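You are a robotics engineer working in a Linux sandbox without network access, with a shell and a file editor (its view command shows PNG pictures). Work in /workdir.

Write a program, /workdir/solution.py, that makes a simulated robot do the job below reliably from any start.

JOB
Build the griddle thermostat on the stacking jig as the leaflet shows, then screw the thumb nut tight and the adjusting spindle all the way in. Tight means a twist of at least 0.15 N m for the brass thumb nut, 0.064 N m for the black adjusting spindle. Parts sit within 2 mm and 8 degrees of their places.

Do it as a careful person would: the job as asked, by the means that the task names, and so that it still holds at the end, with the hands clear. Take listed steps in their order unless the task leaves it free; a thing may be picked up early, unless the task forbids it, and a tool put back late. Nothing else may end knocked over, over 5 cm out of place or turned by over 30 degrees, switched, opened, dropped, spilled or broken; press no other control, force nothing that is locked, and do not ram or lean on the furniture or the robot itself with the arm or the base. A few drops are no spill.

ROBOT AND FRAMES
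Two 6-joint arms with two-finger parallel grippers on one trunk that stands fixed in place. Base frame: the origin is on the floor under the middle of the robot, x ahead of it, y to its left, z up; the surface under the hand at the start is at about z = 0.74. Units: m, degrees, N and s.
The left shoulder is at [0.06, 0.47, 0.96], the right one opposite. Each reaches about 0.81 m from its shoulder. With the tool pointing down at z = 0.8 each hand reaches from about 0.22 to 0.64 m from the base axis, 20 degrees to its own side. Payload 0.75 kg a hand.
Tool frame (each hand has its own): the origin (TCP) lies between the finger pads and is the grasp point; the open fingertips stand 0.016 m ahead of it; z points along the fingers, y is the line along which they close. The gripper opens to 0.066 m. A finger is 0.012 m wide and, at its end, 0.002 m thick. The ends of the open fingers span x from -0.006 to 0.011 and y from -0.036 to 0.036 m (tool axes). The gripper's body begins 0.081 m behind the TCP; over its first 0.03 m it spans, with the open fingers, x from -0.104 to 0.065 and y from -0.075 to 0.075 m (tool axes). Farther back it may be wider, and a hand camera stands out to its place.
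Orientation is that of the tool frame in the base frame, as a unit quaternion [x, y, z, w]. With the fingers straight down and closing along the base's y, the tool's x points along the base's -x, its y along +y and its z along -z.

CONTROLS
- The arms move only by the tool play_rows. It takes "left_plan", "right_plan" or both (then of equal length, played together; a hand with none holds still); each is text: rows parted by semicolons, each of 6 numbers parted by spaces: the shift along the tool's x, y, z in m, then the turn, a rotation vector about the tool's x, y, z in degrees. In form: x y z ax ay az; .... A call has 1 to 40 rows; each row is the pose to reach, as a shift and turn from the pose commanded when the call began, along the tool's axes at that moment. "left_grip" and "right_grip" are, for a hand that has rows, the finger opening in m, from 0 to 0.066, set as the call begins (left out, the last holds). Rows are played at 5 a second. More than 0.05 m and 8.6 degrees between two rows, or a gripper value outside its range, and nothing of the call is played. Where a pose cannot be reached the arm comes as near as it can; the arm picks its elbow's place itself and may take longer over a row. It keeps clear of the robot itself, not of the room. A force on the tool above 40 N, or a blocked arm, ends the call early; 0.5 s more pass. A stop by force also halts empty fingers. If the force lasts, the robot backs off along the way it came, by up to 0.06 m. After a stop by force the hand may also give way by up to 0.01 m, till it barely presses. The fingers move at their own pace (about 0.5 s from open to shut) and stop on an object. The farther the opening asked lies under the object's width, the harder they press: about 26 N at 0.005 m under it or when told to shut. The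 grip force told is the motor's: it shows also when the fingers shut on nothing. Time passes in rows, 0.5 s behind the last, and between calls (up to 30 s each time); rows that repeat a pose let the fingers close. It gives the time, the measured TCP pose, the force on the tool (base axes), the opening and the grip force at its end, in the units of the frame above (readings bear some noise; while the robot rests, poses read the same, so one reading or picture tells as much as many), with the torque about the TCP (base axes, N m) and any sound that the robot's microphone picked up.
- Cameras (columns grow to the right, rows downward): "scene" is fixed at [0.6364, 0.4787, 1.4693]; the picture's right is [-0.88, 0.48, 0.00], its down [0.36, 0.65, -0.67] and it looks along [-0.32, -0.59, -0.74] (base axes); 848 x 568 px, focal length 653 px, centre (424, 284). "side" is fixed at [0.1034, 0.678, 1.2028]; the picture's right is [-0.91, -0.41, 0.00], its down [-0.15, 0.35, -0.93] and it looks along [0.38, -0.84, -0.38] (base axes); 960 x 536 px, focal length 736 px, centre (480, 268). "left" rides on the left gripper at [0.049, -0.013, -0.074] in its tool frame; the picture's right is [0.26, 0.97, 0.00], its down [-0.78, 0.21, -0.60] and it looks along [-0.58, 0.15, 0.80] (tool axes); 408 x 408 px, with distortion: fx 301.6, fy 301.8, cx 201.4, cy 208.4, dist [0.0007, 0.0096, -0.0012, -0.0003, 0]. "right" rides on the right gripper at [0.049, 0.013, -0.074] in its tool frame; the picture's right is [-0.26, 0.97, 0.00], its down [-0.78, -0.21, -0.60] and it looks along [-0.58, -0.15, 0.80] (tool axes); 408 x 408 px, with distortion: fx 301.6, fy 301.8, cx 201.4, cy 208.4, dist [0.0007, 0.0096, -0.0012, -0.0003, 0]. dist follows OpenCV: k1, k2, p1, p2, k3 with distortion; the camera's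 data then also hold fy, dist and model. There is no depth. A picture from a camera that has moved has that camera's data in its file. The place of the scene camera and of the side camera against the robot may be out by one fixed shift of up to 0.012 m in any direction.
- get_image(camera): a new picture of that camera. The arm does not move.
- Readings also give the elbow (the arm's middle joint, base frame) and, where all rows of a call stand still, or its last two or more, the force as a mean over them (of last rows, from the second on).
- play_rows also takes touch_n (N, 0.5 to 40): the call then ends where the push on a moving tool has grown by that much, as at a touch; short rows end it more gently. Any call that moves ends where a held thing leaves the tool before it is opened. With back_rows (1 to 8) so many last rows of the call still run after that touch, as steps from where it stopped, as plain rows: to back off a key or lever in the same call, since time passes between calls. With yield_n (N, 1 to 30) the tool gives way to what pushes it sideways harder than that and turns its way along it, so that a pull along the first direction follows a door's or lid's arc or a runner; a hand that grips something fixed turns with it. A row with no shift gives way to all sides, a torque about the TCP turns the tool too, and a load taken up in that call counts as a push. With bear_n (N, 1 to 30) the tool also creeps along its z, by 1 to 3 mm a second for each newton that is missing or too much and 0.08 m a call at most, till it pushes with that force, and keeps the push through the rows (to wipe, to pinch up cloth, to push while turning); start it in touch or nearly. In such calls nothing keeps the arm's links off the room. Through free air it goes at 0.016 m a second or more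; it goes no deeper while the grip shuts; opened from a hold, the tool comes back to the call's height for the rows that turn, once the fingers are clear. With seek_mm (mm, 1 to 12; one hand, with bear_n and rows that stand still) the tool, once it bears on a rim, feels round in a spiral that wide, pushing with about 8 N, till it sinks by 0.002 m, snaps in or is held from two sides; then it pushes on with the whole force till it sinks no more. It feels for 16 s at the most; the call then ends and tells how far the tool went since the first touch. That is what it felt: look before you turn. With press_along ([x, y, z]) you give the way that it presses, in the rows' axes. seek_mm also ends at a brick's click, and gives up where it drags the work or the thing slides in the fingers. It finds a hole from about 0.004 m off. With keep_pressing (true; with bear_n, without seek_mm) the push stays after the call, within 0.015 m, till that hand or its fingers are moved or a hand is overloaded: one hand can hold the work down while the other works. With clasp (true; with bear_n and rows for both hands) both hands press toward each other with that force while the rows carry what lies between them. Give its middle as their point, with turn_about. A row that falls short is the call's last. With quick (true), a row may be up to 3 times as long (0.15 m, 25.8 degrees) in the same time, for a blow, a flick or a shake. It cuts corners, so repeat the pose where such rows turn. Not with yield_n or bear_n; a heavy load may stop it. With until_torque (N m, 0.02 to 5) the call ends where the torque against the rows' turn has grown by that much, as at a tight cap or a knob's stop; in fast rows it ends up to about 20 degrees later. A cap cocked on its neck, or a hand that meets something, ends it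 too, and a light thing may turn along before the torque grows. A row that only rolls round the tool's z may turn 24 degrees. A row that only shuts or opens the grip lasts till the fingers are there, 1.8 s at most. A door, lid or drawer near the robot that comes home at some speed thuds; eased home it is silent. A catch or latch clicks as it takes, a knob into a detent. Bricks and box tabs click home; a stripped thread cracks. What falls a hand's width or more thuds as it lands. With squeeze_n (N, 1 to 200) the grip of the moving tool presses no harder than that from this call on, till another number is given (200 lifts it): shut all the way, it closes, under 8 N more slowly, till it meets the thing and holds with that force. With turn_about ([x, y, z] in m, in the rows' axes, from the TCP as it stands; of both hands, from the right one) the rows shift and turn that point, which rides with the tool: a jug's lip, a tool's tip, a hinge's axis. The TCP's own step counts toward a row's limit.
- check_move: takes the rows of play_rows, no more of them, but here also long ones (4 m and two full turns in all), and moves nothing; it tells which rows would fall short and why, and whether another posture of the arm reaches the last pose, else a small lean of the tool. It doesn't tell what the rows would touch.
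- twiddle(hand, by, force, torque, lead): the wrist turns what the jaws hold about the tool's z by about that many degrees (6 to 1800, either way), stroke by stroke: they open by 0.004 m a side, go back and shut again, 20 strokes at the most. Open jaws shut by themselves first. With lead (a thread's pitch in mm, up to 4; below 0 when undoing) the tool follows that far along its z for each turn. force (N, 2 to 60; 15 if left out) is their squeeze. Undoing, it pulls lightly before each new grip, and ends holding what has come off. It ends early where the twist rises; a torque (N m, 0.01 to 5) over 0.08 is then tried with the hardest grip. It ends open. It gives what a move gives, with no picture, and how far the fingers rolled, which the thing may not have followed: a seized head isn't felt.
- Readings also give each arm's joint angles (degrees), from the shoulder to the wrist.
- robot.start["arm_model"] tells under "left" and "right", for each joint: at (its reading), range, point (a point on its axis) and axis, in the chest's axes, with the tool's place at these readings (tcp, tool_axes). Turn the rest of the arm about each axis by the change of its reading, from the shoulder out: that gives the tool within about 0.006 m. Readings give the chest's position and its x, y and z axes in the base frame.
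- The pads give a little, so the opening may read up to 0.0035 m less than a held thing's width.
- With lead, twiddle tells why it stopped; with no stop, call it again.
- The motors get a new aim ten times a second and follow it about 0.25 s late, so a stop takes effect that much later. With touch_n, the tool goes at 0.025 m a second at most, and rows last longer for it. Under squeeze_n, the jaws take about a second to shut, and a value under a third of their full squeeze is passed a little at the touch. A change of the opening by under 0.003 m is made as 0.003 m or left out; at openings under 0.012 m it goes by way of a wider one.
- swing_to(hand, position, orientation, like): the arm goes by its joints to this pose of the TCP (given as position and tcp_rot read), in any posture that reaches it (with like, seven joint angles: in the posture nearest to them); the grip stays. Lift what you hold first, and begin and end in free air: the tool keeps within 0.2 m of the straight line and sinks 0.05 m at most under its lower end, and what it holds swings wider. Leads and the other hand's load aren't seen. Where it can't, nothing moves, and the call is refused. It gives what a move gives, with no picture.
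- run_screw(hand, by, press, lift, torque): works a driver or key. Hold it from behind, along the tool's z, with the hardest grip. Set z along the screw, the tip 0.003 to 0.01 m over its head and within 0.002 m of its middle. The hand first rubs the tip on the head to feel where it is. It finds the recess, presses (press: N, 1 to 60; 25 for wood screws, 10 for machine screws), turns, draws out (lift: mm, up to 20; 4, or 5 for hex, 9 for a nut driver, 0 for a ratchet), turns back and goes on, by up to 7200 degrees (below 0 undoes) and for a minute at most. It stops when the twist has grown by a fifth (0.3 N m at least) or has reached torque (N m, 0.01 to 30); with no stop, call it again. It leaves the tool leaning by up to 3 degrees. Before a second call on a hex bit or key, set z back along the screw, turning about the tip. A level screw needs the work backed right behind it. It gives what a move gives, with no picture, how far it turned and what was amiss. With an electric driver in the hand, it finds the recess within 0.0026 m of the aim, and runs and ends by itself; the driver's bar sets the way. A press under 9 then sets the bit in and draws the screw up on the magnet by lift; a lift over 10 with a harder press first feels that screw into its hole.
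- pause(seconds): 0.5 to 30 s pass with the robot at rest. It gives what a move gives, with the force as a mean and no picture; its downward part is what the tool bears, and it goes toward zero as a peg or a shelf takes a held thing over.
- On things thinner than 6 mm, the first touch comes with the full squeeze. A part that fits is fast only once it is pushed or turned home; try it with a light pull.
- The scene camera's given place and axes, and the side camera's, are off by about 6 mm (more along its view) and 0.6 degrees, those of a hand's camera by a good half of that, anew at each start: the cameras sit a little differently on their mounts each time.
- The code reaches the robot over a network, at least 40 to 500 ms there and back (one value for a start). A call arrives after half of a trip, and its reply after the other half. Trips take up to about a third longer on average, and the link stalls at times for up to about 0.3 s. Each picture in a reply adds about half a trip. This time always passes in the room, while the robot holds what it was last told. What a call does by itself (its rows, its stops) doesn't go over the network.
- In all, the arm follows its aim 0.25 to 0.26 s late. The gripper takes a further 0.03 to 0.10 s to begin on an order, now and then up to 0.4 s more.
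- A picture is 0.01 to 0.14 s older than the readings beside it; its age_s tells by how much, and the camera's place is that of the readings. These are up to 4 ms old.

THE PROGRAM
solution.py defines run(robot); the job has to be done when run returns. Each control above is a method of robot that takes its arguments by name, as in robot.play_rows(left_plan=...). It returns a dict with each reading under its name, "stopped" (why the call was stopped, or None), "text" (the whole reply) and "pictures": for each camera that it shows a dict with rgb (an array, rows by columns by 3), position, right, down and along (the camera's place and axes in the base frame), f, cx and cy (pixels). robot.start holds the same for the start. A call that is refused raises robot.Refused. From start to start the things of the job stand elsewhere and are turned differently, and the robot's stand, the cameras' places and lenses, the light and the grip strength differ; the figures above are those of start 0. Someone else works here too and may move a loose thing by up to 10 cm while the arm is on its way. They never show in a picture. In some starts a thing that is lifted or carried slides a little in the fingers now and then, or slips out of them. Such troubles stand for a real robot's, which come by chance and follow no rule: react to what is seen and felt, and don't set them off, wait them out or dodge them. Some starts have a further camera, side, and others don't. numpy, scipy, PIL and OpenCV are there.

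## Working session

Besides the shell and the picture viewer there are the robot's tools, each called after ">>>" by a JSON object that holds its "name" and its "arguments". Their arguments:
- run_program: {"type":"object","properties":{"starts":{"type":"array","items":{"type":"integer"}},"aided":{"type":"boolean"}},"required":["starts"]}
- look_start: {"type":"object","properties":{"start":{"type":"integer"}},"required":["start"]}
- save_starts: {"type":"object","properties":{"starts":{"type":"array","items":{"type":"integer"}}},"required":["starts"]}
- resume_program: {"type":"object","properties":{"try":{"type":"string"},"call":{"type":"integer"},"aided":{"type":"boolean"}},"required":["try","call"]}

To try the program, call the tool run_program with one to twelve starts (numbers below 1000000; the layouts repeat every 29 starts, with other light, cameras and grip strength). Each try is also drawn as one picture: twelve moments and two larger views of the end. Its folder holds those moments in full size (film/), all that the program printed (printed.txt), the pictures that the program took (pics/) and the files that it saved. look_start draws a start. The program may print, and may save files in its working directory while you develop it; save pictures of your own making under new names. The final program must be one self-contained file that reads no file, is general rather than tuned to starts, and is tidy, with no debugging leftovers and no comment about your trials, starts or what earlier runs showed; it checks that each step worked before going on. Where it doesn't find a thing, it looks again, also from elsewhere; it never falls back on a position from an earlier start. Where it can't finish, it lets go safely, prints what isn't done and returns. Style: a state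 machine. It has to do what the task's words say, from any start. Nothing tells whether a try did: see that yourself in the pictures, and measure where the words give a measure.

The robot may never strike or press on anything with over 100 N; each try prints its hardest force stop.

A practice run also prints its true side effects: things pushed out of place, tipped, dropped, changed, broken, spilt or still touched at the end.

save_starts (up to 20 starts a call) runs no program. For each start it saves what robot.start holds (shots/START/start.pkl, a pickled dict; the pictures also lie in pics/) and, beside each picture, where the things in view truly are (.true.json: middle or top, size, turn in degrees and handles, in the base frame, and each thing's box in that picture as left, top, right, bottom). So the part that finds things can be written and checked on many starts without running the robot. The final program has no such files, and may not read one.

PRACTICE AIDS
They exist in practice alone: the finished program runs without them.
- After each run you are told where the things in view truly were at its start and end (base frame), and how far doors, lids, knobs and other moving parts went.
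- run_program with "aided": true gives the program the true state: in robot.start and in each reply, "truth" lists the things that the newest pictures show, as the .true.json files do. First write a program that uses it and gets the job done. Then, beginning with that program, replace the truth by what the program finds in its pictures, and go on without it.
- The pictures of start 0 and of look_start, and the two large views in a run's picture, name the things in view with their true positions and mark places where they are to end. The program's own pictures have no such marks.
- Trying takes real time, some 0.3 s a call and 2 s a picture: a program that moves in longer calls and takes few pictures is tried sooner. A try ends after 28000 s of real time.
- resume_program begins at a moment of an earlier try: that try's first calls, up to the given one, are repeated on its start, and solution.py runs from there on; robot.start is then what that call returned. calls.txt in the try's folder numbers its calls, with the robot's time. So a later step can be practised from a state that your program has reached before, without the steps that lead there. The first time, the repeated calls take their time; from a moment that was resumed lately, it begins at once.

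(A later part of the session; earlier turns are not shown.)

```bash
cd /workdir && wc -l src/*.py && cat src/h_search.py
```

```text
   116 src/a_base.py
   172 src/b_shape.py
   129 src/c_view.py
    83 src/d_things.py
   217 src/e_belief.py
   220 src/f_arm.py
   375 src/g_plan.py
   308 src/h_search.py
   308 src/i_bench.py
   474 src/j_job.py
  2402 total
# ---------------------------------------------------------------- finding things in pictures

# For each stuff, set against the table's own: log red/green, log blue/green, log brightness; then their spreads.
TONES = np.array([[[0.36, 0.0, 0.25], [0.1, 0.035, 0.5]], [[0.56, -0.7, 0], [0.14, 0.24, 0.5]],
                  [[0.88, -0.44, 0], [0.15, 0.13, 0.45]], [[0.42, -0.035, 0.65], [0.06, 0.035, 0.35]],
                  [[0.7, -0.18, -0.2], [0.12, 0.07, 0.45]], [[0.37, 0.01, -0.8], [0.1, 0.045, 0.4]],
                  [[0.455, -0.1, 0.4], [0.06, 0.035, 0.6]], [[0.36, 0.06, 0.05], [0.08, 0.04, 0.45]],
                  [[0, -0.005, -0.2], [0.08, 0.05, 0.8]]], np.float32)
CELL = 0.004
CELLS = np.stack(np.meshgrid(np.arange(0.19, 0.76, CELL), np.arange(-0.6, 0.6, CELL), TABLE_Z), -1)[:, :, 0]


class Sight:
    """A view, and how far each pixel speaks for each stuff rather than for what is known to be there."""

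    def __init__(self, view, bodies):
        self.view = view
        rgb = cv2.GaussianBlur(view.rgb.astype(np.float32), (0, 0), 0.7)
        log = np.log(rgb + 6)
        tone = np.dstack([log[..., 0] - log[..., 1], log[..., 2] - log[..., 1], np.log(rgb.mean(2) + 6)])
        teal = (tone[..., 0] < -0.25) & (np.abs(tone[..., 1]) < 0.2) & (tone[..., 2] > 3.8)
        tone -= np.median(tone[teal], 0) if teal.mean() > 0.02 else np.float32([-0.43, -0.01, 4.7])
        like = np.array([np.exp(-0.5 * np.square((tone - mean) / spread) @ np.ones(3, np.float32))
                         for mean, spread in TONES])
        behind = np.full((view.h, view.w), TABLE, np.uint8)
        for shape, T, thing in sorted(bodies, key=lambda body: body[1][2, 3]):
            if thing and thing.ground:
                self.paint(behind, shape, T)
        there = np.take_along_axis(like, behind[None].astype(int), 0)
        odds = 100 * (like[:TABLE] - there - 0.015) / (like[:TABLE] + there + 0.06)
        odds[STEEL] = np.where(behind == CREAM, np.maximum(odds[STEEL], odds[STEEL] / 2), odds[STEEL])
        self.odds = np.pad(odds.astype(np.int8), ((0, 0), (1, 1), (1, 1)))
        self.clear = np.pad(np.ones_like(behind), 1)
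        for shape, T, thing in bodies:
            if not (thing and thing.ground):
                for slack in (-0.015, 0.015) if thing and thing.kind == 'leaflet' else (0,):
                    self.block(shape, T @ pose([slack, 0, 0]))

    def narrow(self):
        """Discounts patches of one stuff that are wider than any part."""
        width = int(0.045 * self.view.f / (self.view.T[2, 3] - TABLE_Z)) | 1
        for odds in self.odds:
            odds[:] = np.maximum(odds - 1.5 * np.maximum(cv2.blur(odds.astype(np.float32), (width, width)), 0), -100)
        self.odds *= self.clear.view(np.int8)

    def paint(self, image, shape, T, value=None, rim=0, pad=0):
        """Fills in the shape with a value, or else with its stuffs."""
        for solid in shape.solids:
            P = apply(T, solid.rim if shape.step < 0.01 else shape.P)
            P = P[(P - self.view.T[:3, 3]) @ self.view.T[:3, 2] > 0.01]
            if len(P):
                outline = cv2.convexHull(((self.view.project(P) + pad) * 8).astype(np.int32))
                cv2.fillConvexPoly(image, outline, solid.stuff if value is None else value, shift=3)
                if rim:
                    cv2.polylines(image, [outline], True, value, rim, shift=3)

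    def block(self, shape, T):
        """Marks the pixels that a known thing takes."""
        self.paint(self.clear, shape, T, 0, 2 if shape.step < 0.01 else 12, 1)
        self.odds *= self.clear.view(np.int8)

    def pixels(self, P):
        u, v = np.moveaxis(self.view.project(P) + 1.5, -1, 0)
        return np.clip(v, 0, self.view.h + 1).astype(int), np.clip(u, 0, self.view.w + 1).astype(int)


def footprint(things):
    """Marks the table's cells that lie under these things."""
    marks = np.zeros(CELLS.shape[:2], np.uint8)
    for thing in things:
        for solid in thing.shape.solids:
            cells = (apply(thing.T, solid.rim) - CELLS[0, 0])[:, :2] / CELL
            cv2.fillConvexPoly(marks, cv2.convexHull((cells * 8).astype(np.int32)), 1, shift=3)
    return marks


def out_back(things, P):
    """Whether points lie beside or behind the leaflet, where a part is not likely to be."""
    return np.any([apply(inv(t.T), P)[..., 1] > -0.04 for t in things if t.kind == 'leaflet'], 0)


def smoothed(marks, width):
    return cv2.blur(marks.astype(np.float32), (int(width / CELL) | 1,) * 2)


def unexplained(sights, things):
    """How much each cell asks for a closer look: most where something small and unknown lies, less if unseen."""
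    raised = footprint([t for t in things if t.kind in FIXTURES])
    P = CELLS + UP * (0.003 + 0.012 * raised[..., None])
    bare, seen = np.zeros((2,) + raised.shape, bool)
    for sight in sights:
        at = sight.pixels(P)
        bare |= sight.odds.max(0)[at] < -35
        seen |= sight.clear[at] > 0
    taken = smoothed(footprint([t for t in things if t.kind not in FIXTURES]), 0.012) > 0
    odd, unseen = seen & ~bare & ~taken, ~seen & ~taken
    small = smoothed(odd, 0.012) * np.maximum(1 - 4 * smoothed(odd, 0.12), 0) * (1 - 0.5 * raised)
    return np.maximum(small, 0.3 * smoothed(unseen, 0.03))


class Ground:
    """The height of the table and of what is fixed on it."""

    def __init__(self, fixtures):
        self.z = np.full((1200, 600), TABLE_Z, np.float32)
        tops = [apply(t.T, solid.rim) for t in fixtures for solid in t.shape.solids]
        for P in sorted(tops, key=lambda P: P[:, 2].max()):
            outline = cv2.convexHull(((P - CELLS[0, 0])[:, :2] / MM * 8).astype(np.int32))
            cv2.fillConvexPoly(self.z, outline, float(P[:, 2].max()), shift=3)
        self.z = cv2.erode(self.z, np.ones((4, 4), np.uint8))

    def under(self, P):
        at = np.clip((P - CELLS[0, 0])[..., :2] / MM + 1, 0, (599, 1199)).astype(int)
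        return self.z[at[..., 1], at[..., 0]]

    def gaps(self, shape, poses):
        """How far the shape floats over the ground at each pose."""
        P = spread_over(poses, shape.P[::3])
        return (P[..., 2] - self.under(P)).min(1)


class Find:
    """A pose at which a thing may be, and how well the pictures' colours and edges bear it out."""

    def __init__(self, search, T, edges, sigma):
        self.kind, self.T, self.sigma = search.kind, T, sigma
        total, self.weight = np.ravel(search.weigh(T[None]))
        self.colour = total / (self.weight + 10)
        adrift = max(abs(search.ground.gaps(search.shape, T[None])[0]) - 1.5 * MM, 0)
        hidden = max(0.7 - max(search.shares(T)), 0) * (not search.large)
        printed = any(t.shape.depth(apply(inv(t.T) @ T, search.shape.P)).min() < -5 * MM
                      for t in search.things if t.kind == 'leaflet' and not search.large)
        remote = out_back(search.things, apply(T, search.shape.centre))
        self.edges = edges - min(40 * adrift, 0.2) - hidden - printed - 0.2 * remote
        overturned = self.kind not in TWO_ENDED and T[2, 2] < (-0.5 if self.kind in ROUND else 0.5)
        unusual = int(sigma is search.ASKEW) + int(overturned)
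        self.worth = self.edges + 0.5 * min(self.colour, 0.3) + 0.25 * self.colour - 0.03 * unusual


class Search:
    """Looks for one kind of thing in some sights: by colour all over the table, then by its edges."""

    AT_REST, ASKEW = spread_of((3, 3, 0.15), (0.2, 0.2, 7)), spread_of((3, 3, 2), (16, 16, 7))

    def __init__(self, kind, sights, things, random):
        self.kind, self.shape, self.sights, self.things, self.random = kind, SHAPES[kind], sights, things, random
        self.fixtures = [t for t in things if t.ground]
        self.large, self.ground = kind not in GRIPS, Ground(self.fixtures)
        pick = random.permutation(len(self.shape.skin))[:240]
        self.P, self.N, self.stuff = self.shape.skin[pick], self.shape.skin_normal[pick], self.shape.skin_stuff[pick]
        self.sign = np.ones(len(pick))
        if kind in FIXTURES:
            around = self.shape.solids[0].corner[..., 1, :].reshape(-1, 3)[[0, 1, 3, 2, 0]]
            around = around + 0.012 * np.sign(around - around[:4].mean(0))
            around = np.concatenate([np.linspace(a, b, 20) for a, b in zip(around, around[1:])])
            self.P[::3], self.N[::3], self.sign[::3] = random.permutation(around), UP, -1

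    def weigh(self, poses, count=240):
        """For each pose: the sum of what the pixels say for it, and the weight of those pixels."""
        P, middle = spread_over(poses, self.P[:count]), spread_over(poses, [self.shape.centre])[:, 0]
        total, weight = np.zeros(len(poses)), np.zeros(len(poses))
        for sight in self.sights:
            view = sight.view
            eye = view.T[:3, 3] - middle
            near = np.flatnonzero(view.shows(view.project(middle), -view.f * self.shape.reach / norm(eye).min()))
            if len(near):
                facing = np.maximum((unit(eye[near])[:, None] @ poses[near, :3, :3])[:, 0] @ self.N[:count].T, 0)
                at = sight.pixels(P[near])
                total[near] += (facing * sight.odds[(self.stuff[:count],) + at]) @ self.sign[:count] / 100
                weight[near] += (facing * sight.clear[at]).sum(1)
        return total, weight

    def rate(self, poses, count=240):
        total, weight = np.concatenate([self.weigh(poses[k:k + 4000], count) for k in range(0, len(poses), 4000)], 1)
        return total / np.sqrt((weight + 0.1 * count) * 0.25 * count)

    def shares(self, T):
        """How much of the thing each sight could show."""
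        return [sight.clear[sight.pixels(apply(T, self.P))].mean() for sight in self.sights]

    def seeds(self, stuff, height):
        """Points at which the sights agree that this stuff shows, taken from many places."""
        allowed = smoothed(footprint([t for t in self.things if t.kind == 'leaflet']), 0.02) == 0
        if self.large:
            allowed[1::2], allowed[:, 1::2] = False, False
        raised = cv2.dilate(self.ground.under(CELLS), np.ones((5, 5))) - TABLE_Z
        highest = np.where(raised > MM, raised + 0.009, MM)
        points = np.concatenate([CELLS[allowed & (lift < highest)] + UP * (height - TABLE_Z + lift)
                                 for lift in np.arange(0, 0.05, 0.008)])
        votes = sum(s.odds[(stuff,) + s.pixels(points)].astype(int) for s in self.sights)
        points = points[np.argsort(-votes)[:np.count_nonzero(votes > 20)]]
        tile = (points[:, :2] // (0.064 if self.large else 0.024)) @ (1, 100)
        rank = np.zeros(len(points))
        for k in np.unique(tile):
            rank[tile == k] = np.arange(np.count_nonzero(tile == k))
        return points[np.argsort(rank + 0.02 * np.arange(len(points)))[:1500 if self.large else 300]]

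    def rough(self, rest, stuff):
        """The best poses on a grid, all resting alike, that stand clear of each other."""
        skin = self.shape.skin[self.shape.skin_stuff == stuff]
        anchor = skin[norm(skin - (skin.mean(0) + rest[2, :3] * self.shape.reach * 0.2)).argmin()]
        grid = self.seeds(stuff, apply(rest, anchor)[2])
        if not len(grid):
            return []
        upright = self.kind in ROUND and abs(rest[2, 2]) > 0.95
        yaws = np.arange(0, 1 if upright else 360, 18 if self.kind in ROUND else 10) * DEG
        poses = np.array([pose(R=rot_z(a) @ rest[:3, :3]) @ pose(-anchor) for a in yaws])[None].repeat(len(grid), 0)
        poses[..., :3, 3] += grid[:, None]
        poses = poses.reshape(-1, 4, 4)
        score = self.rate(poses, 60)
        ends = spread_over(poses, self.shape.centre + np.outer((-0.5, 0.5), (self.shape.reach, 0, 0)))
        found = []
        while len(found) < 5 and score.max() > 0.03:
            best = score.argmax()
            found.append(poses[best])
            score[norm((ends - ends[best])[..., :2]).max(1) < self.shape.reach * 0.7] = 0
        return found

    def closer(self, T, sigma, axes=None):
        """Improves a pose by colour, with ever narrower random trials: on the ground, or along the given axes."""
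        spread = sigma * (1 + self.large * np.array([1.5, 1.5, 0, 0, 0, 0]))
        frame = both(np.eye(3) if axes is None else axes)
        for _ in range(6 if sigma is self.AT_REST else 8):
            own = self.random.normal(size=(100, 6)) * spread
            own[0] = 0
            d, centre = own @ frame.T, apply(T, self.shape.centre)
            poses = np.tile(T, (100, 1, 1))
            poses[:, :3, :3] = Rotation.from_rotvec(d[:, 3:]).as_matrix() @ T[:3, :3]
            poses[:, :3, 3] = centre + d[:, :3] - poses[:, :3, :3] @ self.shape.centre
            if axes is None:
                poses[:, 2, 3] -= self.ground.gaps(self.shape, poses)
            best = np.argsort(-self.rate(poses))[:14]
            T = nudged_about(T, centre, d[best].mean(0))
            spread = 0.6 * own[best].std(0) + 0.35 * spread
        return poses[best[0]]

    def fit(self, T, sigma, axes=np.eye(3)):
        """Fits a pose to the pictures' edges, and gives the match (0 to 1)."""
        centre = apply(T, self.shape.centre)
        ranked = sorted((norm(s.view.T[:3, 3] - centre) / share, k)
                        for k, (s, share) in enumerate(zip(self.sights, self.shares(T))) if share > 0.3)
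        sights = [self.sights[k] for _, k in ranked[:4]]
        others = [(t.shape, t.T) for t in self.fixtures if norm(t.T[:3, 3] - centre) < t.shape.reach + 0.06]
        prior = both(axes) @ np.diag(sigma ** -2.0) @ both(axes).T
        d, match, weight = np.zeros(6), 0.0, 0.0
        for spreads in ((7, 5.5, 4),) * self.large + ((3, 2.2, 1.6), (1.3, 1, 0.9, 0.9)):
            traces = [Trace(s.view, self.shape, nudged_about(T, centre, d), others) for s in sights]
            for sight, trace in zip(sights, traces):
                trace.weight = trace.weight * sight.clear[sight.pixels(trace.P)]
            for spread in spreads:
                H, g, match, weight = prior, -prior @ d, 0.0, 0.0
                for trace in (t for t in traces if t.weight.sum() > 5):
                    trace.place(nudged_about(T, centre, d))
                    offset, trust = trace.measure(spread)
                    J = trace.jacobian(centre + d[:3])
                    weighted = J.T * (trust * 0.2 / spread ** 2)
                    H, g = H + weighted @ J, g + weighted @ offset
                    match, weight = match + trace.match @ trace.weight, weight + trace.weight.sum()
                d = d + np.linalg.solve(H, g)
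        return nudged_about(T, centre, d), match / (weight + 10)

    def refine(self, T):
        return [Find(self, *self.fit(self.closer(T, sigma), sigma), sigma)
                for sigma in ((self.AT_REST,) if self.large else (self.AT_REST, self.ASKEW))]

    def mistakes(self):
        """The turns about its middle after which the thing looks much the same."""
        if self.kind in TWO_ENDED + ('leaflet',):
            return []
        turns = [rot_x(np.pi)] if self.kind in ROUND else [rot_z(np.pi)]
        if self.kind in STRIPS:
            turns += [rot_x(a * DEG) for a in (180, 35, -35)]
        return [turned_about(pose(), self.shape.centre, R) for R in turns]

    def finds(self, hints=()):
        """The likely places of this kind of thing, the best first."""
        found = [f for T in hints for f in self.refine(T)]
        for stuff in np.flatnonzero(np.bincount(self.stuff) > 0.15 * len(self.stuff)):
            starts = [T for rest in RESTS[self.kind] for T in self.rough(rest, stuff)]
            rates = self.rate(np.array(starts)) if starts else np.zeros(0)
            for k in np.argsort(-rates)[:4 if self.large else 6]:
                if rates[k] > 0.3 * rates.max():
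                    found += self.refine(starts[k])
        best = max(found, key=lambda f: f.worth, default=None)
        for turn in self.mistakes() if best else ():
            found += self.refine(best.T @ turn)
        return sorted(found, key=lambda f: -f.worth)


class LeafletSearch(Search):
    """Looks for the leaflet, which stands behind the work and faces the robot, by its lower rim."""

    def __init__(self, kind, sights, things, random):
        super().__init__(kind, sights, [], random)
        foot, top = self.shape.solids[0].corner[1, 0]
        across, up = random.uniform(-1, 1, 240) * foot[0], random.uniform(0, 0.15, 240)
        up[0::4], up[1::4] = 0.02, 0
        across[2::4] = np.sign(across[2::4]) * (foot[0] + 0.016)
        across[3::4] = np.sign(across[3::4]) * (foot[0] - 0.016)
        self.P = foot + (top - foot) * up[:, None]
        self.P[:, 0], self.P[1::4, 1] = across, foot[1] - 0.008
        self.sign[1::4], self.sign[2::4] = -1, -1
        self.N[:] = unit(UP - [0, 1, 0])

    def rough(self, rest, stuff):
        places = itertools.product(np.arange(0.6, 1, 0.012), np.arange(-0.3, 0.31, 0.03), np.arange(-114, -65, 4))
        poses = np.array([pose([x, y, 0], rot_z(yaw * DEG)) @ rest for x, y, yaw in places])
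        return [poses[self.rate(poses, 64).argmax()]]
```

```bash
cd /workdir && cat src/i_bench.py
```

```text
# ---------------------------------------------------------------- keeping track of the bench

PLATFORM = (SHAPES['platform'], pose(), None)
OPEN_JAW = np.concatenate([P for block in (JAW, JAW_ROOT) for P, _, _ in block.edges(0.025)]) + [0, FULL_OPEN / 2, 0]
OPEN_HAND = np.concatenate([np.array([[x, y, 16] for x in (-2, 9) for y in (-36, 0, 36)]) * MM, OPEN_JAW,
                            OPEN_JAW * [1, -1, 1], HOUSING] + [P for block in BODY for P, _, _ in block.edges(0.03)])
# Points of the table to look at, for the left arm, each with the camera's slant and roll.
SURVEY = ((0.54, 0.02, 22, 20), (0.34, 0.02, 10, 320), (0.3, 0.2, 0, 270), (0.38, 0.38, 0, 200),
          (0.56, 0.2, 15, 220), (0.46, 0.08, 35, 180))


def bow(start, end, lift=0, fold=0):
    """Joint angles that ease from a start to an end, with the shoulder lifted and the elbow folded on the way."""
    n = int(max(np.abs(end - start) / (np.array([3, 3, 4, 7, 6, 7.5]) * DEG))) + 4
    share = np.linspace(0, 1, n + 1)[1:, None]
    along = 0.5 * share + 0.25 * (1 - np.cos(np.pi * share))
    return start + (end - start) * along + np.sin(np.pi * share) * np.array([0, -lift, fold, 0, 0, 0]) * DEG


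class Shot:
    """A hand camera's picture with the readings that go with it."""

    def __init__(self, arm):
        self.arm, self.view, self.reply, self.jigs = arm, arm.view(), arm.reply, None


class Bench:
    """Both arms, the things on the table, and the looking that keeps their poses known."""

    def __init__(self, robot):
        self.arms = [Arm(robot, name) for name in ('left', 'right')]
        self.belief = Belief(self.arms)
        self.things = self.belief.things
        self.random = np.random.default_rng(1)
        self.parked = set()

    def other(self, arm):
        return self.arms[arm is self.arms[0]]

    def known(self, kind):
        return [t for t in self.things if t.kind == kind]

    # Getting about.

    def extent(self, arm):
        return np.concatenate([OPEN_HAND] + [apply(t.own, t.shape.hull) for t in self.things if t.holder is arm])

    def ceiling(self):
        """The height over which nothing on the table is in the way, but for the leaflet."""
        return 0.012 + max([apply(t.T, t.shape.hull)[:, 2].max() for t in self.things
                            if not t.holder and t.kind != 'leaflet'] + [0.8])

    def headroom(self, arm, tools):
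        P = spread_over(tools, self.extent(arm))
        room = np.minimum(P[..., 2] - self.ceiling(), np.maximum(P[..., 0] - PLATFORM_X, P[..., 2] - PLATFORM_Z) - 0.015)
        for leaflet in self.known('leaflet'):
            room = np.minimum(room, leaflet.shape.depth(apply(inv(leaflet.T), P)) - 0.02)
        return room.min(-1)

    def over(self, arm, T):
        """The pose straight above T at which the hand and its load are clear of the things on the table."""
        return shifted(T, UP * max(self.ceiling() + 0.004 - apply(T, self.extent(arm))[:, 2].min(), 0))

    def rise(self, arm):
        T = self.over(arm, arm.tool)
        height = T[2, 3] - arm.tool[2, 3]
        if height > 0.008 and arm.ease(T) > 0:
            arm.glide(T)
        elif height > 0.008:
            arm.follow(np.linspace(arm.q, arm.q + np.array([0, -2.2, 0.3, 0, 0, 0]) * height, 8)[1:])

    def way_to(self, arm, q):
        """A clear path to these joint angles: in as high a bow as is needed, or else with the arm drawn in."""
        near, far = (np.r_[end[0], 10 * DEG, 100 * DEG, end[3:]] for end in (arm.q, q))
        paths = [bow(arm.q, q, *size) for size in ((0, 0), (3, 0), (7, 0), (12, 0), (14, 14), (24, 24), (24, 0))]
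        paths.append(np.r_[bow(arm.q, near), bow(near, far), bow(far, q)])
        enough = min(self.headroom(arm, np.array([arm.tool, arm.tool_at(q)])).min(), 0) - 2 * MM
        rooms = [min(self.headroom(arm, np.array([arm.tool_at(at) for at in path])).min(), enough) for path in paths]
        if max(rooms) < enough - 8 * MM:
            raise Stuck('no clear way')
        return paths[np.argmax(rooms)]

    def swing(self, arm, T, grip=None):
        """Takes the hand from free air to free air by the joints."""
        self.rise(arm)
        self.parked.discard(arm)
        q = arm.joints_for(T)
        if not arm.ease(T) > 0:
            raise Stuck('out of reach')
        if arm.q[4] > 0:
            arm.follow(self.way_to(arm, q), grip)
        else:
            arm.jaws(grip)
        arm.anchor(q)

    def hold_aside(self, arm):
        """Takes the hand up and a little way off, where the arm is most at ease."""
        self.rise(arm)
        tools = np.array([shifted(arm.tool, 0.09 * rot_z(a * DEG)[:, 0]) for a in range(0, 360, 30)])
        self.swing(arm, tools[np.where(self.headroom(arm, tools) > -0.01, arm.ease(tools), -90).argmax()])

    def park(self, arm):
        if arm not in self.parked:
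            self.swing(arm, pose([0.27, 0.38 * arm.side, 0.99], DOWN), FULL_OPEN)
            self.parked.add(arm)

    def travel(self, arm, T, grip=None):
        self.park(self.other(arm))
        self.swing(arm, T, grip)

    # Looking.

    def look(self, arm):
        return self.belief.observe(arm.view(), arm)

    def shoot(self, target, distance, slant, turn=0, roll=None, arms=None):
        """Takes a shot of a point, as nearly as can be from this distance, slant and turn off the arm's own side."""
        options = np.array(list(itertools.product((0, 0.03, 0.06), (0, 12, 24, 36), (1, 0.5, 0), range(0, 360, 20))))
        best = []
        for arm in arms or self.arms:
            side = np.arctan2(*(arm.shoulder - target)[1::-1])
            tools = np.array([camera_aimed(arm, target, distance + farther, (slant + more) * DEG,
                                           side + share * turn * arm.side * DEG, spin * DEG)
                              for farther, more, share, spin in options])
            ease, room = arm.ease(tools), self.headroom(arm, tools)
            way = np.abs(wrap((options[:, 3] - roll) * DEG)) * 3 if roll is not None else norm(arm.joints_for(tools) - arm.q)
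            score = (np.minimum(ease, 16) - options[:, :2] @ (120, 0.2) + options[:, 2] * abs(turn) * 0.06
                     - np.nan_to_num(way) - 4 * (arm in self.parked))
            score[(ease < 4) | (room < 0)] = -np.inf
            best.append((score.max(), arm, tools[score.argmax()]))
        score, arm, T = max(best, key=lambda b: b[0])
        if score == -np.inf:
            return []
        self.travel(arm, T, FULL_OPEN)
        return [Shot(arm)]

    def sweep(self):
        """Shots of all the table that the arms work on."""
        return [shot for arm in self.arms for x, y, slant, roll in SURVEY
                for shot in self.shoot(np.array([x, y * arm.side, TABLE_Z]), 0.27, slant, 0, roll, [arm])]

    def recalled(self, shots):
        """Goes through shots, each with its arm as it stood then."""
        now = [arm.reply for arm in self.arms]
        for shot in shots:
            shot.arm.read(shot.reply)
            shot.view.T = shot.arm.camera
            yield shot
        for arm, reply in zip(self.arms, now):
            arm.read(reply)

    def sights(self, shots):
        return [Sight(shot.view, [PLATFORM] + [b[:3] for b in self.belief.bodies() if b[3] in (None, shot.arm)])
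                for shot in self.recalled(shots)]

    def calibrate(self, shots, afresh=False):
        if afresh:
            self.belief.soften()
        for shot in self.recalled(shots):
            self.belief.observe(shot.view, shot.arm)

    def gauge_stretch(self):
        """Learns, from a look at the jig with each arm at full stretch, how its readings fail there."""
        middle, seen = apply(self.known('jig')[0].T, SHAPES['jig'].centre), []
        for k, arm in enumerate(self.arms):
            side = np.arctan2(*(arm.shoulder - middle)[1::-1])
            tools = np.array([camera_aimed(arm, middle, 0.22, slant * DEG, side, roll * DEG)
                              for roll in (40, 140, 220, 320) for slant in np.arange(-25, 70, 0.1)])
            miss = np.abs(np.nan_to_num(arm.joints_for(tools)[:, 2]) - 23 * DEG)
            miss += (arm.ease(tools) < 1) + (self.headroom(arm, tools) < 0)
            if miss.min() < 4 * DEG:
                arm.shift, arm.stretch_doubt = np.zeros(3), spread_of(0.3, 0.01)
                self.travel(arm, tools[miss.argmin()], FULL_OPEN)
                self.look(arm)
                seen.append((k, arm.stretch(arm.q), arm.local[:3]))
        apart = np.subtract(*(arm.base[:3, 3] - arm.shoulder for arm in self.arms))

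        def misfit(x):
            shifts = x.reshape(2, 3) * MM
            return np.concatenate([x / 7, (shifts[0] - shifts[1] - apart) / (2.5 * MM)]
                                  + [(fading(shifts[k], *stretch)[0] - faded) / (0.5 * MM) for k, stretch, faded in seen])

        fits = [least_squares(misfit, np.array([a, -a, 0, b, b, 0])) for a in (-7, 0, 7) for b in (-7, 0, 7)]
        for arm, shift in zip(self.arms, min(fits, key=lambda fit: fit.cost).x.reshape(2, 3) * MM):
            arm.shift, arm.stretch_doubt, arm.local = shift, spread_of(0.05, 0.005), np.zeros(6)
            self.belief.reset(arm.at[18:], arm.LOCAL_DOUBT)
            arm.read(arm.reply)

    # Finding things.

    def spot_jig(self, shots):
        """Looks for the jig in each shot by itself. Gives the shots that agree, each with its find, the best first."""
        for shot in shots:
            if shot.jigs is None:
                finds = Search('jig', self.sights([shot]), [], self.random).finds()
                clear = finds and finds[0].edges > 0.4 and finds[0].colour > 0.45
                shot.jigs = [f for f in finds if f.worth > finds[0].worth - 0.25] if clear else []
                shot.view.forget()

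        def support(T):
            near = [(shot, [f for f in shot.jigs if norm(gap(f.T, T) / spread_of(70, 14)) < 1]) for shot in shots]
            return sorted([(shot, finds[0]) for shot, finds in near if finds], key=lambda pair: -pair[1].worth)

        return max([support(shot.jigs[0].T) for shot in shots if shot.jigs], default=[],
                   key=lambda pairs: sum(f.worth for _, f in pairs))

    def find_jig(self, shots):
        """Finds the jig and brings both arms into line with it. Adds to the shots. False if it does not show."""
        agreed = self.spot_jig(shots)
        if not agreed:
            return False
        middle = apply(agreed[0][1].T, SHAPES['jig'].centre)
        for arm in self.arms[::-1]:
            for slant, turn, roll in ((5, 0, 90), (30, 40, 300), (30, -40, 180)):
                shots += self.shoot(middle, 0.22, slant, turn, roll, [arm])
        agreed = self.spot_jig(shots)
        seen = [inv(shot.view.T) @ find.T for shot, find in agreed]
        jig = self.belief.add(Thing('jig', agreed[0][1].T), spread_of((40, 40, 0.05), (0.03, 0.03, 8)))
        for k, shot in enumerate(self.recalled([shot for shot, _ in agreed])):
            self.belief.align(shot.view, shot.arm, jig, shot.view.T @ seen[k])
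        self.calibrate([shot for shot, _ in agreed])
        self.belief.drop(jig)
        return bool(self.find(['jig'], shots, 0.3, [jig.T]))

    def find(self, kinds, shots, least=0.5, hints=()):
        """Looks for things in shots and takes up those that show, the clearest first. Gives the new things."""
        sights, wanted, found = self.sights(shots), list(kinds), []
        for sight in sights if kinds[0] in GRIPS else ():
            sight.narrow()
        searches = {kind: (LeafletSearch if kind == 'leaflet' else Search)(kind, sights, self.things, self.random)
                    for kind in kinds}
        while wanted and sights:
            finds = [f for kind in dict.fromkeys(wanted) for f in searches[kind].finds(hints)
                     if f.edges > least and f.colour > max(0.9 - 1.2 * f.edges, 0.05)]
            before, spoilt = len(found), set()
            for find in sorted(finds, key=lambda f: -f.worth - 3 * SHAPES[f.kind].reach):
                if find.kind not in wanted or find.kind in spoilt:
                    continue
                if searches[find.kind].weigh(find.T[None])[1][0] < 0.55 * find.weight:
                    spoilt |= {find.kind} - {t.kind for t in found}
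                    continue
                wanted.remove(find.kind)
                found.append(self.belief.add(Thing(find.kind, find.T), find.sigma))
                for sight in sights:
                    sight.block(found[-1].shape, find.T)
            if len(found) == before:
                break
        for shot in shots:
            shot.view.forget()
        return found

    def seek(self, kinds, shots, least, rounds):
        """Finds things, taking more shots of what is not yet accounted for while some are missing."""
        wanted = list(kinds)
        interest = np.exp(-norm(CELLS[..., :2] - (0.42, 0)) ** 2 / 0.4) * (1 - 0.9 * out_back(self.things, CELLS))
        for attempt in range(rounds + 1):
            for thing in self.find(wanted, shots, least - 0.08 * attempt / rounds):
                wanted.remove(thing.kind)
            if not wanted or attempt == rounds:
                break
            need = unexplained(self.sights(shots), self.things)
            for k in range(3):
                spot = CELLS[np.unravel_index((need * interest).argmax(), need.shape)]
                more = self.shoot(spot, 0.2, 12 * k, 40 - 40 * (attempt % 3))
                self.calibrate(more)
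                shots += more
                interest *= 1 - 0.65 * np.exp(-(norm(CELLS - spot) / 0.07) ** 2)

    def find_again(self, part):
        """Takes a part's pose anew from fresh shots of where it was and of the table around. None if it is gone."""
        self.belief.drop(part)
        middle = np.r_[apply(part.T, part.shape.centre)[:2], TABLE_Z + 0.01]
        for distance, views in ((0.18, ((5, 0, None), (30, 45, None))), (0.28, ((5, 0, 60), (15, -45, 200), (15, 45, 300)))):
            shots = [shot for view in views for shot in self.shoot(middle, distance, *view)]
            self.calibrate(shots)
            found = self.find([part.kind], shots, 0.5, [part.T])
            if found:
                self.calibrate(shots)
                return found[0]
        return None

    def presence(self, part, view, arm):
        """Fits a picture, and gives how well its edges and colours bear out that the part is there: 0.4 or more if so."""
        match, shape = self.belief.observe(view, arm).get(part, 0), part.shape
        eye, P = view.T[:3, 3], apply(part.T, shape.skin + 0.2 * MM * shape.skin_normal)
        shown = np.sum(unit(eye - P) * (shape.skin_normal @ part.T[:3, :3].T), 1) > 0.3
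        for other, T, _, _ in self.belief.bodies():
            shown &= ~other.hides(apply(inv(T), P), apply(inv(T), eye))
        sight = Sight(view, [(t.shape, t.T, t) for t in self.things if t.kind in FIXTURES])
        return match + 0.005 * sight.odds[(shape.skin_stuff,) + sight.pixels(P)][shown].sum() / (shown.sum() + 3)

    def watch(self, part):
        """Looks at a part in the hand, where it may have slid or twisted. Gives the match."""
        arm, view = part.holder, part.holder.view()
        self.belief.loosen(part, spread_of((0.4, 0.15, 0.4), (0.5, 1, 0.5)))
        match = self.belief.observe(view, arm).get(part, 0)
        if match < 0.5:
            hand = [b[:3] for b in self.belief.bodies() if b[2] is None and b[3] is arm]
            search = Search(part.kind, [Sight(view, hand)], [], self.random)
            sigma, axes = spread_of((4, 0.5, 4), (3, 12, 3)), arm.tool[:3, :3]
            starts = [search.closer(part.T, sigma * k, axes) for k in (0.5, 1, 1.5)]
            starts += [turned_about(part.T, apply(arm.tool, TIP), rot_exp(part.T[:3, 2] * twist * DEG))
                       for twist in ((0,) if part.kind in ROUND else range(-12, 13, 2))]
            T, edges = max((search.fit(start, sigma, axes) for start in starts), key=lambda fit: fit[1])
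            if edges > match + 0.1:
                self.belief.put(part, inv(arm.tool) @ T, spread_of((1, 0.4, 1), 2), holder=arm)
                match = self.belief.observe(view, arm).get(part, 0)
        return match
```

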